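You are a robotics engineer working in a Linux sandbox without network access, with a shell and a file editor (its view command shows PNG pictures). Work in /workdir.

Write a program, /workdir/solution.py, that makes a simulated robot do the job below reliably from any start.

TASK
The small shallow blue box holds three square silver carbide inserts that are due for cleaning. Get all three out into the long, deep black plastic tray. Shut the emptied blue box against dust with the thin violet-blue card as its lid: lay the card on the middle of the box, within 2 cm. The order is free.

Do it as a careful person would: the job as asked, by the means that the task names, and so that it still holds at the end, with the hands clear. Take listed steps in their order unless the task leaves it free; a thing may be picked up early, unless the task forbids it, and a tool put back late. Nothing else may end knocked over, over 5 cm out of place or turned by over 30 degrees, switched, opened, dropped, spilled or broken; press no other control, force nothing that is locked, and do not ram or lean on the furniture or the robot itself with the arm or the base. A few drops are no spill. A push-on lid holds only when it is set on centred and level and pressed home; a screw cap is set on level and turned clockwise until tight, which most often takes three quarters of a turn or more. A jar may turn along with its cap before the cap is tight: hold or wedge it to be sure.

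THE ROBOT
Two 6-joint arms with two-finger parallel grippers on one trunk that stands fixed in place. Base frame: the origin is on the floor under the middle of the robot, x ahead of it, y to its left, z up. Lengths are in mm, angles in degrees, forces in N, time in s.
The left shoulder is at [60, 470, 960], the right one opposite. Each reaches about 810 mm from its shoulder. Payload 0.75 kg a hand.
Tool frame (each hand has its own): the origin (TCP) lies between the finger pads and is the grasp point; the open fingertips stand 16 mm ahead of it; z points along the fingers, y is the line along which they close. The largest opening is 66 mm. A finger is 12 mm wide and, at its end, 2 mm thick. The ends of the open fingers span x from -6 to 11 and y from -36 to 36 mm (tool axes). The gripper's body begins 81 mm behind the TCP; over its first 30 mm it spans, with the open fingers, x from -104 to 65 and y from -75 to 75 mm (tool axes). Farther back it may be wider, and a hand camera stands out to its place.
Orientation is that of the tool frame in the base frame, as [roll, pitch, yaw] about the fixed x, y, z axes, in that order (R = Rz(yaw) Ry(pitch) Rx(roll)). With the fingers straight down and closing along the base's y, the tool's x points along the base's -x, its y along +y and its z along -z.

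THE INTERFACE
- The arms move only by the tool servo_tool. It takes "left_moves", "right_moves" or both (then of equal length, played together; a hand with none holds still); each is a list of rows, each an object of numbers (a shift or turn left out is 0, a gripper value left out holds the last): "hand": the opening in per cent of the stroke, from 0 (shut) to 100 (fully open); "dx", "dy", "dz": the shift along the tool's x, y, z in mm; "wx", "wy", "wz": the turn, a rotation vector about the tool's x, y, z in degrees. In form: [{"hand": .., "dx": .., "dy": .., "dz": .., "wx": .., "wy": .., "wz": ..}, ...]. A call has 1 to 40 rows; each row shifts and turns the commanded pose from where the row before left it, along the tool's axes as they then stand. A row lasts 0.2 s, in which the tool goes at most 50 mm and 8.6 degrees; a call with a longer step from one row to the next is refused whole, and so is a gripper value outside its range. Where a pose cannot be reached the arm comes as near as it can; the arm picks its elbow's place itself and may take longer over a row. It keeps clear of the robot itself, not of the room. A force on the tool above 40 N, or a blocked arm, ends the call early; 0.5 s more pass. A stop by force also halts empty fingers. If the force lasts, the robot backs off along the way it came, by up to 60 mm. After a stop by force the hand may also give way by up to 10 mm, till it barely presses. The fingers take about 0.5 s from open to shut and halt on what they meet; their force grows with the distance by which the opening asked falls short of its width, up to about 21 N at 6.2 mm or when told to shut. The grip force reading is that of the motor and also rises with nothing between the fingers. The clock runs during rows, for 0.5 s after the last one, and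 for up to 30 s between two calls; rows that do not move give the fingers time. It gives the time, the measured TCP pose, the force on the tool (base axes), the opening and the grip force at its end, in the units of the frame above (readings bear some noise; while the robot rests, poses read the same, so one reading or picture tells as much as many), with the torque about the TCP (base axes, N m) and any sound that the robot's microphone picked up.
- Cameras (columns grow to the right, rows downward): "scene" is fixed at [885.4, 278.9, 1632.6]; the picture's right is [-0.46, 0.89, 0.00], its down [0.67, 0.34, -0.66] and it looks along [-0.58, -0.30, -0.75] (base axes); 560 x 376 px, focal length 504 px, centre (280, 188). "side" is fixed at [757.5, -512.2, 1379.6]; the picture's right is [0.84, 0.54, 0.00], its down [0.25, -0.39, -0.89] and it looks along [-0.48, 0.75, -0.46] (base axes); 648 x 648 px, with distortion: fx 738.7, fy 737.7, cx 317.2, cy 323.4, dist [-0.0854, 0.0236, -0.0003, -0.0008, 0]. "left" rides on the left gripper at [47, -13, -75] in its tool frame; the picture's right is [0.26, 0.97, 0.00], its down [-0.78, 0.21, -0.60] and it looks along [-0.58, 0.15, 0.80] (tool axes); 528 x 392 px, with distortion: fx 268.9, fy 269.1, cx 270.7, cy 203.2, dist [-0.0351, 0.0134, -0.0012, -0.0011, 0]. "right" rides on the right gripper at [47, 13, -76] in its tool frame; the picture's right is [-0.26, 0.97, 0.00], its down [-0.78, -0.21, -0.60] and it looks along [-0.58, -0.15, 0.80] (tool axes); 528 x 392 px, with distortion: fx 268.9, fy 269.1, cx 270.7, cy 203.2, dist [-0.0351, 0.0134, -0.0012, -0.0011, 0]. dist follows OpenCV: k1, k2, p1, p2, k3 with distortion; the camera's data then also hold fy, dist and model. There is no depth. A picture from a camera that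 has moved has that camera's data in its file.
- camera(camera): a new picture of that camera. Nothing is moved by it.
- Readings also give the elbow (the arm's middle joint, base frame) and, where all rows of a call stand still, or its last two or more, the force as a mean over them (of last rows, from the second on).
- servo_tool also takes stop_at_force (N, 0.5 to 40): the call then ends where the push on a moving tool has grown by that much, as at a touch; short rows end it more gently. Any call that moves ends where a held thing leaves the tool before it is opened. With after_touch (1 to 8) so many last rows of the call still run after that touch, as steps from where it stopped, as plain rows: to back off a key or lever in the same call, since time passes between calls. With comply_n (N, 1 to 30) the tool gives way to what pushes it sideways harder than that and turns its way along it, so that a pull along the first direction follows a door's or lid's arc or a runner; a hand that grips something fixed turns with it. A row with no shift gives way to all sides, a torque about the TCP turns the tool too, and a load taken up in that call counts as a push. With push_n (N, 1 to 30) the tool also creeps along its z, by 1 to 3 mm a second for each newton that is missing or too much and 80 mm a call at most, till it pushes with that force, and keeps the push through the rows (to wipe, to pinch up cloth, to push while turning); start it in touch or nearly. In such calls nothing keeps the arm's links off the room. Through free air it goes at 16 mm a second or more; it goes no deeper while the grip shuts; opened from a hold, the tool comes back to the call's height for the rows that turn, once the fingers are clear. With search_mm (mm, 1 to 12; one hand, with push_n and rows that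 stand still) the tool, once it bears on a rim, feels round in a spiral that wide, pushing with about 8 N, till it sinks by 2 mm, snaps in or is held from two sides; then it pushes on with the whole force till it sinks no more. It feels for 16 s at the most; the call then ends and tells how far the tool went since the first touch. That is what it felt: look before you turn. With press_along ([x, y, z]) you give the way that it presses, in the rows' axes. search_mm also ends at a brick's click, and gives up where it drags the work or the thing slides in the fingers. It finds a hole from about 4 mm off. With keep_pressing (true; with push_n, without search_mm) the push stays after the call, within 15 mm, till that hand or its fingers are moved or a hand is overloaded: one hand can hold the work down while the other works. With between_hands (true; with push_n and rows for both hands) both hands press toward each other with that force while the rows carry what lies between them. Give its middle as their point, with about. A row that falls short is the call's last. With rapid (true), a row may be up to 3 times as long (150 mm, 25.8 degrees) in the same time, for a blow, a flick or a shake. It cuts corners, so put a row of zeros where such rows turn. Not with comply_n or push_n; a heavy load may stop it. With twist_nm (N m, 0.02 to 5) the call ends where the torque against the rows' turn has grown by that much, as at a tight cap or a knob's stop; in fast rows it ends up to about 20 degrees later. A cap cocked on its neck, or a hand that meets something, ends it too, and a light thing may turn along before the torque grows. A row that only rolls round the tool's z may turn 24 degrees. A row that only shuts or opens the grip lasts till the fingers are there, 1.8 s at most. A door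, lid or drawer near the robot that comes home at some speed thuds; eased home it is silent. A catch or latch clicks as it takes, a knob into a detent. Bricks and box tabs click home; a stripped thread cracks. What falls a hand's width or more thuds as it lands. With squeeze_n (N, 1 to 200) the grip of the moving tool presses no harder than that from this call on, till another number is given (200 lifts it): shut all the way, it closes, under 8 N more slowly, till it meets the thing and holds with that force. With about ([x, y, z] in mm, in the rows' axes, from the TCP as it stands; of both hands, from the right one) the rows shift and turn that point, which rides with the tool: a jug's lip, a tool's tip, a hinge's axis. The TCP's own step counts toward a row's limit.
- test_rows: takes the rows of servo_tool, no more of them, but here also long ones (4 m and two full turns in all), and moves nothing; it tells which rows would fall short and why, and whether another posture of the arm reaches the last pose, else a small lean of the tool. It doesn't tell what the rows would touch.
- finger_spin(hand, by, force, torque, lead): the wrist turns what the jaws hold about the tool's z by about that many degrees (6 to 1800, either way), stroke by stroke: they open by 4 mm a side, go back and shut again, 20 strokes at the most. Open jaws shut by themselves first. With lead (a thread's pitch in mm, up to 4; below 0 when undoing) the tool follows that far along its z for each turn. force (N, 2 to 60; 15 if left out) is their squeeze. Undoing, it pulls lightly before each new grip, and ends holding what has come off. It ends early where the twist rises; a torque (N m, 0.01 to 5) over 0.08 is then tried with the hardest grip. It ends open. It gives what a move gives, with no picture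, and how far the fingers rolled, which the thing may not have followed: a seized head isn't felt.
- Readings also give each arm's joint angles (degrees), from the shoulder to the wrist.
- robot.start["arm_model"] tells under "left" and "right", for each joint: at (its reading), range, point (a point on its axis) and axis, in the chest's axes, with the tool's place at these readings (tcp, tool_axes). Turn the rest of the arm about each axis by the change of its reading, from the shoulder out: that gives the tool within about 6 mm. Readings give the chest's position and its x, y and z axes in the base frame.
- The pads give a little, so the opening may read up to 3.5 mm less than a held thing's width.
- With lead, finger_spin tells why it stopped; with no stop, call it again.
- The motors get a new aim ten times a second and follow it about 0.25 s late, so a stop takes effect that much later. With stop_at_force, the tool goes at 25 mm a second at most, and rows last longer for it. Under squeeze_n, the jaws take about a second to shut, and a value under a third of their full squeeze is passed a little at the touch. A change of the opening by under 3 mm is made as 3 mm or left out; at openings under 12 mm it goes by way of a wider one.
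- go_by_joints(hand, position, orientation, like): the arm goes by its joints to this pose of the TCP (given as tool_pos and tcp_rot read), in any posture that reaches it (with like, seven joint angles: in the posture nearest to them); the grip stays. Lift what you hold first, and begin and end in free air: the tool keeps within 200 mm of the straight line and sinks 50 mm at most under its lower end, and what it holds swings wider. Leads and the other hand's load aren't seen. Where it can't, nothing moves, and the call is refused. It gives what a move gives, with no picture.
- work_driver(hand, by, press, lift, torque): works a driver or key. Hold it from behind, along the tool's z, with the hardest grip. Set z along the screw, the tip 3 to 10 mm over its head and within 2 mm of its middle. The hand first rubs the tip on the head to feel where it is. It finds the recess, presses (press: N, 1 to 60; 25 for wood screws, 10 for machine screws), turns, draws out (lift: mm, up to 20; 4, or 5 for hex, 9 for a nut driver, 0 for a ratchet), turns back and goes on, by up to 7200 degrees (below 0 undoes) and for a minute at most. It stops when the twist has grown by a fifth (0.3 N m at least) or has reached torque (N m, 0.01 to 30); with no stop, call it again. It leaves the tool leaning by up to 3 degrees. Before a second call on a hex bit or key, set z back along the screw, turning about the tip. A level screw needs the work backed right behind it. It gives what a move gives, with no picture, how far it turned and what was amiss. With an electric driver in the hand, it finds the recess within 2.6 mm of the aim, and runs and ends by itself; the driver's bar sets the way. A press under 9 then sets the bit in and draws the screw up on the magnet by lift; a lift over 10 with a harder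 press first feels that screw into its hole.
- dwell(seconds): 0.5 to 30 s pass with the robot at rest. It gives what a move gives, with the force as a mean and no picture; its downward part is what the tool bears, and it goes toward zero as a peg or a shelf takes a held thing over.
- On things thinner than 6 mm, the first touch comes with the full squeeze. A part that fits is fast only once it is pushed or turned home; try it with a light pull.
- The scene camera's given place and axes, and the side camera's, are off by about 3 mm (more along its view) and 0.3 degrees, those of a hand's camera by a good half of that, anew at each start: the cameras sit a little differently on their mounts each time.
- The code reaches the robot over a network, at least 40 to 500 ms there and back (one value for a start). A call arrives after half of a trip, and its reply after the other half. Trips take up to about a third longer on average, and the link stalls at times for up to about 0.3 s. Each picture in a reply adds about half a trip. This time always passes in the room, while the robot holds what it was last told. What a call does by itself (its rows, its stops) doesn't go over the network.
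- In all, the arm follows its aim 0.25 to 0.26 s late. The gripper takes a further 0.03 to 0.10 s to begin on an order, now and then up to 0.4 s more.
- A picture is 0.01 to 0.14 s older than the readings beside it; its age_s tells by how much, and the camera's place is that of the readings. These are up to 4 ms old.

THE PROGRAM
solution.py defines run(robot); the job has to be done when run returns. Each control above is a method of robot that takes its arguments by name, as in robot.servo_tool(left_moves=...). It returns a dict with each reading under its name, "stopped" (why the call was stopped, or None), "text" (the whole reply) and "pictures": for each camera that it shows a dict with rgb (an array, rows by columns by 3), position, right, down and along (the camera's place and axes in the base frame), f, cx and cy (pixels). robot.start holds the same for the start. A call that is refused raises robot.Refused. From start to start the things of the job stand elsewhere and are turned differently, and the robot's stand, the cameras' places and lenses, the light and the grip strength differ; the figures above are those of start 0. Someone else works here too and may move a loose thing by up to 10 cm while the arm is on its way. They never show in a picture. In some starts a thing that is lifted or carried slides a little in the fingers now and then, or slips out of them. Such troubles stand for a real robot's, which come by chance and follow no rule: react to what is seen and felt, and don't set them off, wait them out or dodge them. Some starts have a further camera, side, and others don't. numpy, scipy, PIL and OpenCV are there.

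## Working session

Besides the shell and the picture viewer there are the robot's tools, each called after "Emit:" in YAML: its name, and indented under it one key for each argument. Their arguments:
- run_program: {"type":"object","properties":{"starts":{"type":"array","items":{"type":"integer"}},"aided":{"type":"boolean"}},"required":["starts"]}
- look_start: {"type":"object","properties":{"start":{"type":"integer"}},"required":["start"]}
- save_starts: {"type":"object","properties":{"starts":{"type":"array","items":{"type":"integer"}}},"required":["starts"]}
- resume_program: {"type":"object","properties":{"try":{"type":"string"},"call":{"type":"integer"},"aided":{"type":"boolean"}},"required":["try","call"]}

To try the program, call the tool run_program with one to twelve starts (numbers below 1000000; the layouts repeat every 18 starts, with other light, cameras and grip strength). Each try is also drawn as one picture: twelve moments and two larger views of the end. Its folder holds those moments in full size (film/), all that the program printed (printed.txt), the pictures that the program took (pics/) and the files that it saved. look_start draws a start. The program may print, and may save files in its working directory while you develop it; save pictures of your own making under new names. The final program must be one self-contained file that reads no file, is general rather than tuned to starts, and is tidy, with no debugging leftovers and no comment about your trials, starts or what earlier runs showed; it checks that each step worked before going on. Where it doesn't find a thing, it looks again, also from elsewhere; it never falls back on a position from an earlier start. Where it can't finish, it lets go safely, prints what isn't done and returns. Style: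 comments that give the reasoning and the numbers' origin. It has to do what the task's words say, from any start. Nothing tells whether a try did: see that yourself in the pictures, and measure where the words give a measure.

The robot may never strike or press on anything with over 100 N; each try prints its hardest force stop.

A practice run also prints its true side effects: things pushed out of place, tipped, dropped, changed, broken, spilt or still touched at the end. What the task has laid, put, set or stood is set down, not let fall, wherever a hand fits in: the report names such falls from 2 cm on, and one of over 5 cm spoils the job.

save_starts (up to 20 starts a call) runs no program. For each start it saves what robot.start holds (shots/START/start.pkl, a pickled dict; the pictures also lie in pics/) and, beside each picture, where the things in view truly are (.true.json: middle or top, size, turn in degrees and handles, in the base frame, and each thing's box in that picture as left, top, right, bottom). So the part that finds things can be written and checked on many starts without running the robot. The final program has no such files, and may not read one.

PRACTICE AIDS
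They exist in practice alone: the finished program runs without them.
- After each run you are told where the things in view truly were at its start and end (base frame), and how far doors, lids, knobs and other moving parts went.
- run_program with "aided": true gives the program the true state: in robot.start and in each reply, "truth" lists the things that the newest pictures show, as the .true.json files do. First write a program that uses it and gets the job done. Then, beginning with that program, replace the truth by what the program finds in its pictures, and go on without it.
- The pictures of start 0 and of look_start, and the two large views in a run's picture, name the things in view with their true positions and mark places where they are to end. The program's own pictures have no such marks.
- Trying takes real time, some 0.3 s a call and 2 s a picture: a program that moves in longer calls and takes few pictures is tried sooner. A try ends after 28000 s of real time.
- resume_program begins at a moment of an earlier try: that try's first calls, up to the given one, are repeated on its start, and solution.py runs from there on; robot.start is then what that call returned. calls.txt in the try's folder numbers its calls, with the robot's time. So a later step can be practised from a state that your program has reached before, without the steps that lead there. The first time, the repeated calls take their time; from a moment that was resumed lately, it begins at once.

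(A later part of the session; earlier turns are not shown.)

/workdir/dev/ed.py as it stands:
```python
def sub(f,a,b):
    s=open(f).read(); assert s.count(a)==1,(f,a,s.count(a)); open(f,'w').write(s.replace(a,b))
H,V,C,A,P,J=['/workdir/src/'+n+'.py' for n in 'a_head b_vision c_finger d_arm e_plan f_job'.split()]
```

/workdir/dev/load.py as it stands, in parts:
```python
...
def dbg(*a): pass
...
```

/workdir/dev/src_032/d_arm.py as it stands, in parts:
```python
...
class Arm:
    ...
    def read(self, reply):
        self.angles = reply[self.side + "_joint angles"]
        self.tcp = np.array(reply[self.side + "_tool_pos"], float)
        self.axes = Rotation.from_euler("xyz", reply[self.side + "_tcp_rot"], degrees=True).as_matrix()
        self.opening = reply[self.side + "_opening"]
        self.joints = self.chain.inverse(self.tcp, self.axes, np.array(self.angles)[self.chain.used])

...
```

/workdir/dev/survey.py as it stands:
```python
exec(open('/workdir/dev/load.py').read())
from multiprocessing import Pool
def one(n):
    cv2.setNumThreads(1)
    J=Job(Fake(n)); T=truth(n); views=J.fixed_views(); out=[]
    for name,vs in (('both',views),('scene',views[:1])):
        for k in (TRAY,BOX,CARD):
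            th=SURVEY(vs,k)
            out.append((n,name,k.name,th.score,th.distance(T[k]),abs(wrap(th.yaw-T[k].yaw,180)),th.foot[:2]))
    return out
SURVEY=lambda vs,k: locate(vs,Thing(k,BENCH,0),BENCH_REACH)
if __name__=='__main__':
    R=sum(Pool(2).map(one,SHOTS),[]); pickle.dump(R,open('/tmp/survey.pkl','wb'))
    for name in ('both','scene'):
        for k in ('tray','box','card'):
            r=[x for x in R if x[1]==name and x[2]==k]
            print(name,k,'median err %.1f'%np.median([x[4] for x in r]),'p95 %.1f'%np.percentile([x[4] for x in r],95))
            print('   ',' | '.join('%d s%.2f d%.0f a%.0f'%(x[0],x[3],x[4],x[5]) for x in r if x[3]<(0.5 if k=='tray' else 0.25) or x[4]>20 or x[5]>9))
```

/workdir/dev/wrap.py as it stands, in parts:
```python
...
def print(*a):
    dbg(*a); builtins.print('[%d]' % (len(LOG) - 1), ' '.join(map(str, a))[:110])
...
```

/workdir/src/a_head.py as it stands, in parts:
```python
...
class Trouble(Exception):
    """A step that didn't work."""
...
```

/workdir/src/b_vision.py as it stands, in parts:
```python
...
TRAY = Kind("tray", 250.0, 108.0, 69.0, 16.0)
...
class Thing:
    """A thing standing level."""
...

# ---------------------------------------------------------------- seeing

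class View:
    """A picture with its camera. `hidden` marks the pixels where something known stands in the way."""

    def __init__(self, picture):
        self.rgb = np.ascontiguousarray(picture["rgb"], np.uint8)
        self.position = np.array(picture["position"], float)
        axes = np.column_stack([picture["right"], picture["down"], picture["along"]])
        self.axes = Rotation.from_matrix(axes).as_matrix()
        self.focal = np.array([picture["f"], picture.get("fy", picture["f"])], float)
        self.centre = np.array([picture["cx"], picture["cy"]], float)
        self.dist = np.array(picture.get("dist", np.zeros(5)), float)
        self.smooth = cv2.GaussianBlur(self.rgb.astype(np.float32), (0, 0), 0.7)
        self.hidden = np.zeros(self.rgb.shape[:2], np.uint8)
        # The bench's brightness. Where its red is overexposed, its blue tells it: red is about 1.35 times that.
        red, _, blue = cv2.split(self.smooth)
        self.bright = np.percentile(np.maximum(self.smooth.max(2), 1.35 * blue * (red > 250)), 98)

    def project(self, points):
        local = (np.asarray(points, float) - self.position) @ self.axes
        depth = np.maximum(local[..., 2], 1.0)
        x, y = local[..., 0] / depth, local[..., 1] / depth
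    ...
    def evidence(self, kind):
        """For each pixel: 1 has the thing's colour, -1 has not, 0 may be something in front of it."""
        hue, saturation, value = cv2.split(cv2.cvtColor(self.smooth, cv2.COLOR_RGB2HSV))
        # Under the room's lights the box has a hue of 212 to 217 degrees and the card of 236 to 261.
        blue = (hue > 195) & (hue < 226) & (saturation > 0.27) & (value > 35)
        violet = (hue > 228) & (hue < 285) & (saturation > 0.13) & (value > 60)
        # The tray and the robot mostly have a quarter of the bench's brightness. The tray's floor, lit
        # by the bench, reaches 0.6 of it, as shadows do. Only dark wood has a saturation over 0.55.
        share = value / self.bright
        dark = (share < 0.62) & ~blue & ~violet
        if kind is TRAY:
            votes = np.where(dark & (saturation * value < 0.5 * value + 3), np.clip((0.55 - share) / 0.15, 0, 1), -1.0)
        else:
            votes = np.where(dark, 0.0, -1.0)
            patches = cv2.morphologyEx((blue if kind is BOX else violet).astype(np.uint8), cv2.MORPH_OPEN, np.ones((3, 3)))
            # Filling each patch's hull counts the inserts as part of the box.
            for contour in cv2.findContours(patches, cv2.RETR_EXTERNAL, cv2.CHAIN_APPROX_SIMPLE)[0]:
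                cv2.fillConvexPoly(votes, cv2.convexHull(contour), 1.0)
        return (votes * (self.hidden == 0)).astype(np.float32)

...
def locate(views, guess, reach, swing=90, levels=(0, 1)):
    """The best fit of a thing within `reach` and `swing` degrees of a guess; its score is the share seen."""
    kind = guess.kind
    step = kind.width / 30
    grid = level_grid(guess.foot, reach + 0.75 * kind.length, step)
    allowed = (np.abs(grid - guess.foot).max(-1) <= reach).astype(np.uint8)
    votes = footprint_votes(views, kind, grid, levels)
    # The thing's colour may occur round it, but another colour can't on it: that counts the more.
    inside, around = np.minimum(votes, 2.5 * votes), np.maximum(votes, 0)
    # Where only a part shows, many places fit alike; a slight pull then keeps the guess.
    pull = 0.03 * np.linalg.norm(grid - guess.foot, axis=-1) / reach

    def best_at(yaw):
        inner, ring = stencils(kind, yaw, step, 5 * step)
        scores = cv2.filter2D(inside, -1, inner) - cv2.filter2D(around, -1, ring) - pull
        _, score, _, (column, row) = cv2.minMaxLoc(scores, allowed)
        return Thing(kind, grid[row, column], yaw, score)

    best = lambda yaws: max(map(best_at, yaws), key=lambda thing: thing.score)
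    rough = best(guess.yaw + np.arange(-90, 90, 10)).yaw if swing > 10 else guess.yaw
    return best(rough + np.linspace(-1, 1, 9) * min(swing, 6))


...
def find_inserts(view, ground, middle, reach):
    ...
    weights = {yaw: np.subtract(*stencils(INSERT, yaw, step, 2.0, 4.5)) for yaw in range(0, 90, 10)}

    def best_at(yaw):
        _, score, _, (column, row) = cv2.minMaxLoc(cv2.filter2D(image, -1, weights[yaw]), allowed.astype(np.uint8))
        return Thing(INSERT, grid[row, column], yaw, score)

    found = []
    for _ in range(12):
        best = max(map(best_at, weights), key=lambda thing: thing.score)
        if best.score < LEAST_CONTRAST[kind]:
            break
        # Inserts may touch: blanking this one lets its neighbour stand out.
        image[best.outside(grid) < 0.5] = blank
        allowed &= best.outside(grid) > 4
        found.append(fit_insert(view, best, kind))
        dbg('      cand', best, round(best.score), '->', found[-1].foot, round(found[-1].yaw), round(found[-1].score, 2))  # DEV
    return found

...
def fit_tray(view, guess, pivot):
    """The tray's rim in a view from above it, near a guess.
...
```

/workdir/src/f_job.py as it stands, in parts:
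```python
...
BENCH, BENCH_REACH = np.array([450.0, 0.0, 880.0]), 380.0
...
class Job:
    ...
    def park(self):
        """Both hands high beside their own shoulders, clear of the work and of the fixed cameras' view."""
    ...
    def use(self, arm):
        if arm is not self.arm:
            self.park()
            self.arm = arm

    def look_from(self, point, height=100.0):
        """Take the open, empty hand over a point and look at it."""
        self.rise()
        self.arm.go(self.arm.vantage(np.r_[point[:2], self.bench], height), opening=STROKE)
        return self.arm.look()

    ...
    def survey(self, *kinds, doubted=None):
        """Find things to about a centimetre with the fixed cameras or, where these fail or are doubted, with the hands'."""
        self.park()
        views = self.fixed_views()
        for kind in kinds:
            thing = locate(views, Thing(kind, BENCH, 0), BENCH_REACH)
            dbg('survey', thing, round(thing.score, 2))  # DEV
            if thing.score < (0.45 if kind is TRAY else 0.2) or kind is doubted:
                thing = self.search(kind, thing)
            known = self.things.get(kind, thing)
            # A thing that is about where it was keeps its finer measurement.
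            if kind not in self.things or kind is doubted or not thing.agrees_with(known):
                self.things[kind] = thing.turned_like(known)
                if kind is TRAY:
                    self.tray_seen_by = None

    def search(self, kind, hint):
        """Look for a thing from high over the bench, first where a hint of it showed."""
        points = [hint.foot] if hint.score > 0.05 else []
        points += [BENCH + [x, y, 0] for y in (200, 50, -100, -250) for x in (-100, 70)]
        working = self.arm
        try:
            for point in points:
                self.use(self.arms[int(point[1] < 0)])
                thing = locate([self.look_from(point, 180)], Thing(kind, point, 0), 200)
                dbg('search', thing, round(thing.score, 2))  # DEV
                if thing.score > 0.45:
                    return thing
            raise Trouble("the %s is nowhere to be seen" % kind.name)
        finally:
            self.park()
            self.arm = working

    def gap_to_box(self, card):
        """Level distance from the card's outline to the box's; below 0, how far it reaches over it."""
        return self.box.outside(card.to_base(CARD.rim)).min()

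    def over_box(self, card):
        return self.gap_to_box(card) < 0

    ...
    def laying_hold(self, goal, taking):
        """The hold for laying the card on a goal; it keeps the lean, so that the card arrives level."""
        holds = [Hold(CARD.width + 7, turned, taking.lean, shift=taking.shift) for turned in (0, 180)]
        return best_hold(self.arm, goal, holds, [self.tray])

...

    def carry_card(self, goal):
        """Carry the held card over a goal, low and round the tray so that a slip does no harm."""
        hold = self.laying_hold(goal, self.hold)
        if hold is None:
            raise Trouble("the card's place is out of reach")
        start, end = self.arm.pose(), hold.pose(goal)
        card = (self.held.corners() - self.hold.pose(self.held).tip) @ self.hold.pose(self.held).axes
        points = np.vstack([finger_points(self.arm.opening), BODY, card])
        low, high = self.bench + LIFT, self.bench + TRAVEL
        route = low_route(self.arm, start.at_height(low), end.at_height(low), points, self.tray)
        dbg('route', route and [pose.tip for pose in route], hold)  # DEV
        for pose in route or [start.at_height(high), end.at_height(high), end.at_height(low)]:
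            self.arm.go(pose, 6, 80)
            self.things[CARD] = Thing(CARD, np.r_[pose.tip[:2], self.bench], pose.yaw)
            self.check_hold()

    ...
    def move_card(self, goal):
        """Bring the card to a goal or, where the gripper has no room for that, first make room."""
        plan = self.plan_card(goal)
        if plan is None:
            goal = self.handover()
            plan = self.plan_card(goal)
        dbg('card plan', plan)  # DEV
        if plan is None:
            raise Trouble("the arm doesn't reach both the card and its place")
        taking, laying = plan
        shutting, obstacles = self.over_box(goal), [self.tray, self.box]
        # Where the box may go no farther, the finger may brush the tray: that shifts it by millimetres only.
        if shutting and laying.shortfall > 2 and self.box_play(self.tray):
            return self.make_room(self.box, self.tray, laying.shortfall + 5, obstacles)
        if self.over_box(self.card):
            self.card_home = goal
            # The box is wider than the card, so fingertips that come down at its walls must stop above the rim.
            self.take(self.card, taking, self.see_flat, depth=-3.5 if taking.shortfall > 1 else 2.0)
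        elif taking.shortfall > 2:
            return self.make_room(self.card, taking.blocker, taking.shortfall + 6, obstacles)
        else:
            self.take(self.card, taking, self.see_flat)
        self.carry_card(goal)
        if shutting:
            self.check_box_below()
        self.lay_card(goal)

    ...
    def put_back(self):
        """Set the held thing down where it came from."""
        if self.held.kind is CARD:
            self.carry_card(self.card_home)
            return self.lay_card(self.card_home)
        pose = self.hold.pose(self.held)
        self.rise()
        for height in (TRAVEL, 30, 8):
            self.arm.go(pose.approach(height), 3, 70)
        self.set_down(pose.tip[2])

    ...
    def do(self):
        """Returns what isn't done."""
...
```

```bash
cd /workdir && python3 - <<'E'
import sys; sys.path.insert(0,'dev')
from ed import *
sub(V,'''        # The bench's brightness. Where its red is overexposed, its blue tells it: red is about 1.35 times that.
        red, _, blue = cv2.split(self.smooth)
        self.bright = np.percentile(np.maximum(self.smooth.max(2), 1.35 * blue * (red > 250)), 98)
''','''        # The bench's brightness. Where its red is overexposed, its blue tells it: red is about 1.35 times that.
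        # Where the bench is plain white even that falls short, and all that isn't white has to count as dark.
        red, _, blue = cv2.split(self.smooth)
        self.bright = np.percentile(np.maximum(self.smooth.max(2), 1.35 * blue * (red > 250)), 98)
        if np.mean(blue > 250) > 0.1:
            self.bright = 250 / DARK
''')
sub(V,'''        # The tray and the robot mostly have a quarter of the bench's brightness. The tray's floor, lit
        # by the bench, reaches 0.6 of it, as shadows do. Only dark wood has a saturation over 0.55.
        share = value / self.bright
        dark = (share < 0.62) & ~blue & ~violet
        if kind is TRAY:
''','''        share = value / self.bright
        dark = (share < DARK) & ~blue & ~violet
        if kind is TRAY:
            # Dark wood is told from it by a saturation over 0.5.
''')
sub(V,'''class View:
''','''# The tray and the robot mostly have a quarter of the bench's brightness. The tray's floor, lit by the
# bench, reaches this share of it, as shadows do.
DARK = 0.62
# The robot's own stand, which is as dark as the tray, ends this far ahead; the bench begins beyond it.
STAND_END = 200.0


class View:
''')
sub(V,'''    allowed = (np.abs(grid - guess.foot).max(-1) <= reach).astype(np.uint8)
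''','''    allowed = ((np.abs(grid - guess.foot).max(-1) <= reach) & (grid[..., 0] > STAND_END)).astype(np.uint8)
''')
sub(J,'''            if thing.score < (0.45 if kind is TRAY else 0.2) or kind is doubted:
''','''            # Only the tray shares its colour with other things, so more of it must show.
            if thing.score < (0.6 if kind is TRAY else 0.2) or kind is doubted:
''')
s=open(J).read()
a=s.index('    def search(self'); b=s.index('    def gap_to_box')
s=s[:a]+'''    def search(self, kind, hint):
        """Look for a thing from high over the bench, first where a hint of it showed."""
        # From these points, 150 to 170 mm apart, the hand cameras see all that the arms can work on.
        points = [BENCH + [x, y, 0] for y in (200, 50, -100, -250) for x in (-100, 70)]
        if hint.score > 0.05:
            points.insert(0, np.clip(hint.foot, np.min(points, 0) - 80, np.max(points, 0) + 50))
        working, found = self.arm, []
        for point in points:
            self.use(self.arms[int(point[1] < 0)])
            view = self.look_from(point, 180)
            thing = locate([view], Thing(kind, point, 0), 130)
            # The room's floor may pass for the tray by its colour, but not by its outline.
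            found.append(fit_tray(view, thing, self.arm.tcp) if kind is TRAY and thing.score > 0.15 else thing)
            dbg('search', found[-1], round(thing.score, 2), round(found[-1].score, 2))  # DEV
            if found[-1].score > 0.75:
                break
        self.park()
        self.arm = working
        if best_of(found).score < 0.45:
            raise Trouble("the %s is nowhere to be seen" % kind.name)
        return best_of(found)

'''+s[b:]
open(J,'w').write(s)
sub(V,'''    best = lambda yaws: max(map(best_at, yaws), key=lambda thing: thing.score)
    rough = best(guess.yaw + np.arange(-90, 90, 10)).yaw if swing > 10 else guess.yaw
    return best(rough + np.linspace(-1, 1, 9) * min(swing, 6))
''','''    rough = best_of(map(best_at, guess.yaw + np.arange(-90, 90, 10))).yaw if swing > 10 else guess.yaw
    return best_of(map(best_at, rough + np.linspace(-1, 1, 9) * min(swing, 6)))
''')
sub(V,'''        best = max(map(best_at, weights), key=lambda thing: thing.score)
''','''        best = best_of(map(best_at, weights))
''')
sub(V,'''

# ---------------------------------------------------------------- seeing
''','''

def best_of(things):
    return max(things, key=lambda thing: thing.score)


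# ---------------------------------------------------------------- seeing
''')
sub(J,'''    def carry_card(self, goal):
        """Carry the held card over a goal, low and round the tray so that a slip does no harm."""
        hold = self.laying_hold(goal, self.hold)
        if hold is None:
            raise Trouble("the card's place is out of reach")
''','''    def carry_card(self, goal, hold):
        """Carry the held card over a goal, low and round the tray so that a slip does no harm."""
''')
sub(J,'''        self.carry_card(goal)
''','''        self.carry_card(goal, laying)
''')
sub(J,'''            self.carry_card(self.card_home)
''','''            self.carry_card(self.card_home, self.laying_hold(self.card_home, self.hold) or self.hold)
''')
E
grep -n "points.insert" -B3 -A3 src/f_job.py; time python3 dev/survey.py; python3 - <<'E'
import pickle,numpy as np
R=pickle.load(open('/tmp/survey.pkl','rb'))
for nm in('both','scene'): print(nm,sorted((round(x[3],2),x[0]) for x in R if x[1]==nm and x[2]=='tray')[:14])
E
```

```text
118-        # From these points, 150 to 170 mm apart, the hand cameras see all that the arms can work on.
119-        points = [BENCH + [x, y, 0] for y in (200, 50, -100, -250) for x in (-100, 70)]
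120-        if hint.score > 0.05:
121:            points.insert(0, np.clip(hint.foot, np.min(points, 0) - 80, np.max(points, 0) + 50))
122-        working, found = self.arm, []
123-        for point in points:
124-            self.use(self.arms[int(point[1] < 0)])
both tray median err 3.6 p95 9.2
    
both box median err 4.0 p95 10.3
    62 s0.52 d28 a22
both card median err 3.7 p95 11.8
    
scene tray median err 5.7 p95 14.6
    4 s0.44 d9 a2 | 62 s0.40 d16 a2 | 228 s0.75 d20 a2 | 241 s0.32 d10 a2 | 254 s0.77 d29 a2 | 290 s0.77 d22 a2 | 294 s0.14 d8 a4
scene box median err 6.0 p95 13.5
    9 s0.24 d7 a2 | 228 s0.66 d20 a2
scene card median err 5.7 p95 18.8
    15 s0.05 d5 a3 | 207 s0.16 d2 a2 | 239 s0.20 d4 a2 | 254 s0.48 d22 a2 | 258 s-0.00 d179 a6 | 264 s-0.00 d142 a16 | 269 s0.18 d14 a2 | 271 s0.00 d256 a6 | 279 s-0.00 d254 a10 | 286 s-0.01 d192 a6 | 294 s0.51 d21 a2
both [(0.61, 62), (0.67, 16), (0.69, 267), (0.71, 286), (0.72, 19), (0.74, 254), (0.75, 2), (0.77, 22), (0.77, 202), (0.77, 204), (0.77, 220), (0.77, 233), (0.77, 238), (0.78, 234)]
scene [(0.14, 294), (0.32, 241), (0.4, 62), (0.44, 4), (0.51, 2), (0.55, 19), (0.62, 256), (0.64, 247), (0.65, 220), (0.66, 292), (0.67, 208), (0.67, 213), (0.68, 268), (0.68, 274)]
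real	3m20.549s
user	6m14.429s
sys	0m7.193s
```

```bash
cd /workdir; wc -l src/*; cat src/a_head.py; cat build.sh
```

```text
   52 src/a_head.py
  407 src/b_vision.py
   81 src/c_finger.py
  329 src/d_arm.py
  190 src/e_plan.py
  709 src/f_job.py
 1768 total
"""Move three carbide inserts from the blue box into the black tray, then shut the box with the card.

Units are mm, degrees, N and s; places are in the base frame unless a comment says otherwise.
"""
from dataclasses import dataclass, replace
from functools import cache
from itertools import pairwise, product

import cv2
import numpy as np
from scipy.spatial.transform import Rotation

UP = np.array([0.0, 0.0, 1.0])


class Trouble(Exception):
    """A step that didn't work."""


# ---------------------------------------------------------------- geometry

def turn(vector):
    """Rotation matrix of a rotation vector in degrees."""
    return cv2.Rodrigues(np.radians(np.array(vector, float)))[0]


def turn_of(matrix):
    """Rotation vector, in degrees, of a rotation matrix."""
    return Rotation.from_matrix(matrix).as_rotvec(degrees=True)


def unit(vector):
    return vector / max(np.linalg.norm(vector), 1e-9)


def heading(yaw):
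    """Level unit vector at this angle from the base's x."""
    return np.array([np.cos(np.radians(yaw)), np.sin(np.radians(yaw)), 0.0])


def wrap(angle, period):
    """The angle brought into +-period/2."""
    return (angle + period / 2) % period - period / 2


def rounded_outline(length, width, radius, z):
    """Points round a rectangle with rounded corners, its length along x."""
    points = []
    for start, sx, sy in ((0, 1, 1), (90, -1, 1), (180, -1, -1), (270, 1, -1)):
        corner = np.array([sx * (length / 2 - radius), sy * (width / 2 - radius), z])
        points += [corner + radius * heading(start + a) for a in (0, 30, 60, 90)]
    return np.array(points)
#!/bin/bash
# ./build.sh dev | final | <extra files>
cd /workdir; S="src/a_head.py src/b_vision.py src/c_finger.py src/d_arm.py src/e_plan.py src/f_job.py"
if [ "$1" = final ]; then cat $S | grep -v '# DEV$' > solution.py
elif [ "$1" = dev ]; then cat $S dev/wrap.py > solution.py
else cat $S "$@" dev/wrap.py > solution.py; fi
python3 -m py_compile solution.py; date
```

```bash
cd /workdir; cat src/b_vision.py
```

```text
# ---------------------------------------------------------------- the things

class Kind:
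    """Outer measures of a thing, and the convex hull that gives its outline in a picture."""

    def __init__(self, name, length, width, height, corner, sides_show=True):
        self.name, self.length, self.width, self.height, self.corner = name, length, width, height, corner
        top = rounded_outline(length, width, corner, height)
        self.hull = np.vstack([top - sides_show * height * UP, top])
        self.rim = np.linspace(top, np.roll(top, 1, axis=0), 12).reshape(-1, 3)
        self.period = 90 if length == width else 180


# Measures of the things, with corner radii read off close-up pictures.
BOX = Kind("box", 85.0, 60.0, 16.0, 4.0)
TRAY = Kind("tray", 250.0, 108.0, 69.0, 16.0)
CARD = Kind("card", 96.0, 54.0, 4.0, 0.5)
INSERT = Kind("insert", 15.0, 15.0, 2.4, 0.1, sides_show=False)
WALL = 4.0          # the floors of box and tray are this thick, and their walls no thicker
ROUGH = 20.0        # a fixed camera and a hand's may differ by this much on a thing's place


@dataclass(eq=False)
class Thing:
    """A thing standing level."""

    kind: Kind
    foot: np.ndarray        # the middle of its underside
    yaw: float              # the heading of its length
    score: float = 0.0      # how well it fits the picture that it was found in
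    flipped: bool = False   # whether it lies upside down

    def to_base(self, points):
        return np.asarray(points, float) @ turn(UP * self.yaw).T + self.foot

    def to_own(self, points):
        return (np.asarray(points, float) - self.foot) @ turn(UP * self.yaw)

    def corners(self):
        return self.to_base(self.kind.hull)

    def outside(self, points):
        """Level distance from the thing's outline; below 0 within it."""
        k = self.kind
        beyond = np.abs(self.to_own(points)[..., :2]) - [k.length / 2 - k.corner, k.width / 2 - k.corner]
        return np.linalg.norm(np.maximum(beyond, 0), axis=-1) + np.minimum(beyond.max(-1), 0) - k.corner

    def distance(self, other):
        return np.linalg.norm((self.foot - other.foot)[:2])

    def agrees_with(self, other):
        return self.distance(other) < ROUGH and abs(wrap(self.yaw - other.yaw, self.kind.period)) < 7

    def shifted(self, by):
        return replace(self, foot=self.foot + by)

    def at_height(self, z):
        return self.shifted(UP * (z - self.foot[2]))

    def turned_like(self, other):
        """The same thing, told by that one of its equal headings which is nearest to the other's."""
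        return replace(self, yaw=other.yaw + wrap(self.yaw - other.yaw, self.kind.period))

    def __repr__(self):  # DEV
        return "%s at (%.1f, %.1f, %.1f), turned %.1f" % (self.kind.name, *self.foot, self.yaw) + ' FLIPPED' * bool(self.flipped)  # DEV


def best_of(things):
    return max(things, key=lambda thing: thing.score)


# ---------------------------------------------------------------- seeing

# The tray and the robot mostly have a quarter of the bench's brightness. The tray's floor, lit by the
# bench, reaches this share of it, as shadows do.
DARK = 0.62
# The robot's own stand, which is as dark as the tray, ends this far ahead; the bench begins beyond it.
STAND_END = 200.0


class View:
    """A picture with its camera. `hidden` marks the pixels where something known stands in the way."""

    def __init__(self, picture):
        self.rgb = np.ascontiguousarray(picture["rgb"], np.uint8)
        self.position = np.array(picture["position"], float)
        axes = np.column_stack([picture["right"], picture["down"], picture["along"]])
        self.axes = Rotation.from_matrix(axes).as_matrix()
        self.focal = np.array([picture["f"], picture.get("fy", picture["f"])], float)
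        self.centre = np.array([picture["cx"], picture["cy"]], float)
        self.dist = np.array(picture.get("dist", np.zeros(5)), float)
        self.smooth = cv2.GaussianBlur(self.rgb.astype(np.float32), (0, 0), 0.7)
        self.hidden = np.zeros(self.rgb.shape[:2], np.uint8)
        # The bench's brightness. Where its red is overexposed, its blue tells it: red is about 1.35 times that.
        # Where the bench is plain white even that falls short, and all that isn't white has to count as dark.
        red, _, blue = cv2.split(self.smooth)
        self.bright = np.percentile(np.maximum(self.smooth.max(2), 1.35 * blue * (red > 250)), 98)
        if np.mean(blue > 250) > 0.1:
            self.bright = 250 / DARK

    def project(self, points):
        local = (np.asarray(points, float) - self.position) @ self.axes
        depth = np.maximum(local[..., 2], 1.0)
        x, y = local[..., 0] / depth, local[..., 1] / depth
        # The lens polynomial holds only within the picture, whose corners lie at r^2 = 1.7 at most.
        r2 = np.minimum(x * x + y * y, 2.0)
        k1, k2, p1, p2, k3 = self.dist
        gain = 1 + r2 * (k1 + r2 * (k2 + r2 * k3))
        xy = np.clip(x * y, -1, 1)
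        u = x * gain + 2 * p1 * xy + p2 * (r2 + 2 * np.minimum(x * x, r2))
        v = y * gain + 2 * p2 * xy + p1 * (r2 + 2 * np.minimum(y * y, r2))
        return np.stack([u, v], -1) * self.focal + self.centre

    def in_front(self, points):
        """Corners of the points' convex hull, cut off 10 mm ahead of the camera: nothing behind it has a pixel."""
        depth = (points - self.position) @ self.axes[:, 2] - 10
        ahead = depth > 0
        share = depth[ahead, None] / (depth[ahead, None] - depth[~ahead])
        cuts = points[ahead, None] + share[..., None] * (points[~ahead] - points[ahead, None])
        return np.vstack([points[ahead], cuts.reshape(-1, 3)])

    def hide(self, points, margin):
        """Mark the convex hull of these points, grown by a margin in pixels, as hidden."""
        pixels = self.project(self.in_front(points))
        if len(pixels):
            hull = cv2.convexHull(pixels.astype(np.int32))
            cv2.fillConvexPoly(self.hidden, hull, 1)
            cv2.polylines(self.hidden, [hull], True, 1, 2 * margin + 1)

    def shows(self, pixels):
        """Which of an array (rows, columns, 2) of pixel places are in the picture and not hidden."""
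        return sample((self.hidden == 0).astype(np.float32), pixels) > 0.99

    def evidence(self, kind):
        """For each pixel: 1 has the thing's colour, -1 has not, 0 may be something in front of it."""
        hue, saturation, value = cv2.split(cv2.cvtColor(self.smooth, cv2.COLOR_RGB2HSV))
        # Under the room's lights the box has a hue of 212 to 217 degrees and the card of 236 to 261.
        blue = (hue > 195) & (hue < 226) & (saturation > 0.27) & (value > 35)
        violet = (hue > 228) & (hue < 285) & (saturation > 0.13) & (value > 60)
        share = value / self.bright
        dark = (share < DARK) & ~blue & ~violet
        if kind is TRAY:
            # Dark wood is told from it by a saturation over 0.5.
            votes = np.where(dark & (saturation * value < 0.5 * value + 3), np.clip((0.55 - share) / 0.15, 0, 1), -1.0)
        else:
            votes = np.where(dark, 0.0, -1.0)
            patches = cv2.morphologyEx((blue if kind is BOX else violet).astype(np.uint8), cv2.MORPH_OPEN, np.ones((3, 3)))
            # Filling each patch's hull counts the inserts as part of the box.
            for contour in cv2.findContours(patches, cv2.RETR_EXTERNAL, cv2.CHAIN_APPROX_SIMPLE)[0]:
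                cv2.fillConvexPoly(votes, cv2.convexHull(contour), 1.0)
        return (votes * (self.hidden == 0)).astype(np.float32)

    def contrast(self, kind, ground=None, log=False):
        """A grey picture in which a thing is bright against its ground: the box, the tray or (None) the bench.

        On the log scale, in per cent, a contrast is the same in the hand's shadow and at any exposure.
        """
        if kind is TRAY:
            # Brightness tells the rim from shadows on the bench, and colour from dark wood beside it.
            value = self.smooth.max(2)
            value = np.where(self.evidence(TRAY) >= 0, value, np.maximum(value, 0.6 * self.bright))
            return cv2.GaussianBlur(-100 * np.log(value + 10), (0, 0), 0.7)
        if kind is CARD and ground is BOX:
            return 50 * cv2.GaussianBlur(self.evidence(CARD), (0, 0), 0.7)
        on_bench = kind is INSERT and ground is None
        red, _, blue = cv2.split(100 * np.log(self.smooth + 10) if log or on_bench else self.smooth)
        if on_bench:
            # Silver has no colour, unlike the bench and the box that it may lie against.
            return -np.abs(blue - red)
        if ground is TRAY:
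            return blue
        return red - blue / 2 if ground is BOX else blue - red


def sample(image, pixels):
    """Values of an image at an array (rows, columns, 2) of pixel places; 0 outside it."""
    return cv2.remap(image, np.clip(pixels, -9000, 9000).astype(np.float32), None, cv2.INTER_LINEAR)


def level_grid(middle, reach, step):
    """Points of a level square grid round a middle; x grows with the column and y with the row."""
    ticks = step * np.arange(-np.ceil(reach / step), np.ceil(reach / step) + 1)
    x, y = np.meshgrid(ticks, ticks)
    return np.stack([x, y, 0 * x], -1) + middle


def stencils(kind, yaw, step, band, hole=0.0):
    """Weights for the mean over a thing's footprint, and for the mean over a band round it."""
    grid = level_grid(np.zeros(3), np.hypot(kind.length, kind.width) / 2 + band, step)
    distance = Thing(kind, np.zeros(3), yaw).outside(grid)
    inner = np.clip(0.5 - distance / step, 0, 1)
    ring = np.clip(0.5 + (band - distance) / step, 0, 1) - inner
    inner *= np.linalg.norm(grid, axis=-1) >= hole
    return inner / inner.sum(), ring / ring.sum()


def footprint_votes(views, kind, grid, levels=(0, 1)):
    """The pictures' evidence that each grid point lies under a thing.

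    That is so only if both the point and the one at the thing's height fall within its outline, so
    the lesser vote of the two levels gives the footprint without any smear from perspective.
    """
    votes = 0
    for view in views:
        evidence = view.evidence(kind)
        votes += np.min([sample(evidence, view.project(grid + UP * level * kind.height)) for level in levels], 0)
    return np.clip(votes, -1, 1)


def locate(views, guess, reach, swing=90, levels=(0, 1)):
    """The best fit of a thing within `reach` and `swing` degrees of a guess; its score is the share seen."""
    kind = guess.kind
    step = kind.width / 30
    grid = level_grid(guess.foot, reach + 0.75 * kind.length, step)
    allowed = ((np.abs(grid - guess.foot).max(-1) <= reach) & (grid[..., 0] > STAND_END)).astype(np.uint8)
    votes = footprint_votes(views, kind, grid, levels)
    # The thing's colour may occur round it, but another colour can't on it: that counts the more.
    inside, around = np.minimum(votes, 2.5 * votes), np.maximum(votes, 0)
    # Where only a part shows, many places fit alike; a slight pull then keeps the guess.
    pull = 0.03 * np.linalg.norm(grid - guess.foot, axis=-1) / reach

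    def best_at(yaw):
        inner, ring = stencils(kind, yaw, step, 5 * step)
        scores = cv2.filter2D(inside, -1, inner) - cv2.filter2D(around, -1, ring) - pull
        _, score, _, (column, row) = cv2.minMaxLoc(scores, allowed)
        return Thing(kind, grid[row, column], yaw, score)

    rough = best_of(map(best_at, guess.yaw + np.arange(-90, 90, 10))).yaw if swing > 10 else guess.yaw
    return best_of(map(best_at, rough + np.linspace(-1, 1, 9) * min(swing, 6)))


def contradicted(view, thing):
    """The share of a thing's visible footprint, its border left out, where another colour shows."""
    grid = level_grid(thing.foot, 0.6 * thing.kind.length, thing.kind.width / 30)
    votes = footprint_votes([view], thing.kind, grid)[thing.outside(grid) < -0.06 * thing.kind.width]
    return (votes < -0.5).sum() / max((np.abs(votes) > 0.5).sum(), 1)


def find_edges(image, pixels, normals, reach):
    """From each pixel, the steepest fall of the image along its normal: its place and its height."""
    offsets = np.arange(-reach, reach + 0.01, 0.25)
    line = pixels[:, None] + normals[:, None] * offsets[None, :, None]
    fall = sample(image, line - normals[:, None]) - sample(image, line + normals[:, None])
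    peak = fall.max(1)
    # The centroid of the peak's upper part places the edge to about a tenth of a pixel.
    weight = np.maximum(fall - 0.6 * peak[:, None], 0) * (np.abs(offsets - offsets[fall.argmax(1), None]) < 2)
    shift = (weight * offsets).sum(1) / np.maximum(weight.sum(1), 1e-6)
    return pixels + normals * shift[:, None], peak


def fit_edges(project, start, spread, guess, edges, normals):
    """Parameters that bring projected points onto their edges, held to `start` within `spread`."""
    x = guess.copy()
    misfit = lambda values: ((project(values) - edges) * normals).sum(1)
    for _ in range(5):
        error = misfit(x)
        slope = np.column_stack([(misfit(x + d) - error) / 0.01 for d in 0.01 * np.eye(len(x))])
        # Cauchy weights drop false edges. Neighbouring points share their errors, so each is
        # trusted to a pixel only.
        weight = 1 / (1 + (error / max(0.4, 1.5 * np.median(np.abs(error)))) ** 2)
        normal = slope.T @ (slope * weight[:, None]) + np.diag(spread ** -2.0)
        x -= np.linalg.solve(normal, slope.T @ (weight * error) + (x - start) / spread ** 2)
    return x, np.abs(misfit(x))


def edge_normals(view, points, ahead):
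    """Normals in the picture of edges that run from each point toward the one ahead of it."""
    along = view.project(ahead) - view.project(points)
    return along[:, ::-1] * [1, -1] / np.maximum(np.linalg.norm(along, axis=1, keepdims=True), 1e-9)


def outline_points(view, corners):
    """Points about 3 px apart along the outline of a convex body, with outward normals in the picture."""
    corners = view.in_front(corners)
    pixels = view.project(corners)
    ring = cv2.convexHull(pixels.astype(np.float32), returnPoints=False).ravel() if len(pixels) else []
    points, ahead = [np.zeros((0, 3))], [np.zeros((0, 3))]
    for a, b in zip(ring, np.roll(ring, -1)):
        length = np.linalg.norm(pixels[b] - pixels[a])
        if length > 8:
            shares = np.linspace(0, 1, min(int(length / 3), 150) + 2)[1:-1, None]
            points.append(corners[a] + shares * (corners[b] - corners[a]))
            ahead.append(points[-1] + 0.001 * (corners[b] - corners[a]))
    return np.vstack(points), edge_normals(view, np.vstack(points), np.vstack(ahead))


# A fit is believed when this share of the visible outline lies on edges.
GOOD_FIT = 0.6


def refine(view, thing, pivot, place=30.0, height=0.01, tilt=0.01, reaches=(10, 6, 3, 2), ground=None):
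    """Fit a thing's outline to its edges in one picture, held to the guess within the given spreads.

    The thing stands level, so any tilt that the fit needs is an error in the hand's read
    orientation. Returns the thing, whose score is the share of its visible outline that was found,
    and the turn about the pivot that puts the view right.
    """
    image = view.contrast(thing.kind, ground)
    start = np.r_[thing.foot, thing.yaw, 0, 0]
    spread = np.array([place, place, height, place / 2, tilt, tilt])

    def as_seen(x, own):
        return (Thing(thing.kind, x[:3], x[3]).to_base(own) - pivot) @ turn([x[4], x[5], 0]) + pivot

    x = start.copy()
    for reach in reaches:
        points, normals = outline_points(view, as_seen(x, thing.kind.hull))
        if len(points) < 12:
            break
        own = Thing(thing.kind, x[:3], x[3]).to_own((points - pivot) @ turn([x[4], x[5], 0]).T + pivot)
        edges, fall = find_edges(image, view.project(points), normals, reach)
        visible = view.shows(edges[:, None] + normals[:, None] * [[-3], [3]]).all(1)
        use = visible & (fall > 8)
        if use.sum() < 12:
            break
        x, error = fit_edges(lambda v: view.project(as_seen(v, own[use])), start, spread, x, edges[use], normals[use])
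    else:
        # Inserts show whole; of the larger things a part will do.
        least = 0.8 if thing.kind is INSERT else 0.1 if thing.kind is TRAY else 0.35
        share = (error < reaches[-1] / 2).sum() / max(visible.sum(), least * len(points))
        return Thing(thing.kind, x[:3], x[3], share), turn([x[4], x[5], 0])
    return Thing(thing.kind, thing.foot, thing.yaw), np.eye(3)


def fit_insert(view, guess, ground):
    """An insert's place from the edges of its upper face; the guess, with no score, where these don't fit.

    Its sides are bevelled, so upside down it shows a face of 13 mm. The fit takes that for a greater
    distance, and is then brought back along the line of sight.
    """
    fitted, _ = refine(view, guess, view.position, height=40.0, reaches=(5, 3, 2), ground=ground)
    eye = view.position - INSERT.height * UP
    scale = (guess.foot[2] - eye[2]) / (fitted.foot[2] - eye[2])
    insert = replace(fitted, foot=eye + scale * (fitted.foot - eye), flipped=scale < 0.96)
    dbg('        scale %.2f' % scale)  # DEV
    if fitted.score > GOOD_FIT and 0.75 < scale < 1.15 and insert.distance(guess) < 4:
        return insert
    return Thing(INSERT, guess.foot, guess.yaw)


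# An insert stands out by about 70 % in the box or the tray and 25 % on the bench; over a third of that must show.
LEAST_CONTRAST = {BOX: 25, TRAY: 25, None: 9}


def find_inserts(view, ground, middle, reach):
    """The inserts within reach of a middle, on the floor of the box or the tray or (ground None) on the bench.

    Those with no score stand out like an insert, but their outline doesn't fit: they may lie aslant, or be something else.
    """
    kind = ground and ground.kind
    step = 0.75
    grid = level_grid(middle, reach + INSERT.length, step)
    pixels = view.project(grid + UP * INSERT.height)
    seen = view.shows(pixels)
    if ground:
        seen &= ground.outside(grid) < -WALL / 2
    allowed = seen & (np.abs(grid - middle).max(-1) <= reach)
    if not allowed.any():
        return []
    image = sample(view.contrast(INSERT, kind, log=True), pixels)
    blank = np.median(image[seen])
    image[~seen] = blank
    # The stencils leave out the countersunk hole, 9 mm across, through which the ground shows.
    weights = {yaw: np.subtract(*stencils(INSERT, yaw, step, 2.0, 4.5)) for yaw in range(0, 90, 10)}

    def best_at(yaw):
        _, score, _, (column, row) = cv2.minMaxLoc(cv2.filter2D(image, -1, weights[yaw]), allowed.astype(np.uint8))
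        return Thing(INSERT, grid[row, column], yaw, score)

    found = []
    for _ in range(12):
        best = best_of(map(best_at, weights))
        if best.score < LEAST_CONTRAST[kind]:
            break
        # Inserts may touch: blanking this one lets its neighbour stand out.
        image[best.outside(grid) < 0.5] = blank
        allowed &= best.outside(grid) > 4
        found.append(fit_insert(view, best, kind))
        dbg('      cand', best, round(best.score), '->', found[-1].foot, round(found[-1].yaw), round(found[-1].score, 2))  # DEV
    return found


def sure(inserts):
    return [insert for insert in inserts if insert.score > GOOD_FIT]


def same_insert(found, expected, within):
    """Of the inserts found, the one that is this near to an expected one; None if there is none."""
    near = [insert for insert in found if insert.distance(expected) < within]
    return min(sure(near) or near, key=expected.distance).turned_like(expected) if near else None


def fit_tray(view, guess, pivot):
    """The tray's rim in a view from above it, near a guess.

    Shadows and dark things beside the rim make false edges, and a single fit may settle on them.
    Only the true place fits on both sides at once, so the best of several starts is taken; of
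    nearly equal ones, the nearest to the guess.
    """
    rough = locate([view], guess, 30, 6)
    starts = [Thing(TRAY, near.to_base([0, side, 0]), guess.yaw + swing)
              for near, side, swing in product((guess, rough), (0, 5, -5), (0, 3, -3))]
    # From so near, the hand's own errors of height and tilt show, and the fit must allow for them.
    fits = [refine(view, start, pivot, place=5.0, height=4.0, tilt=0.7, reaches=(12, 7, 4, 3))[0] for start in starts]
    return max(fits, key=lambda fit: fit.score - 0.008 * fit.distance(guess)).at_height(guess.foot[2])
```

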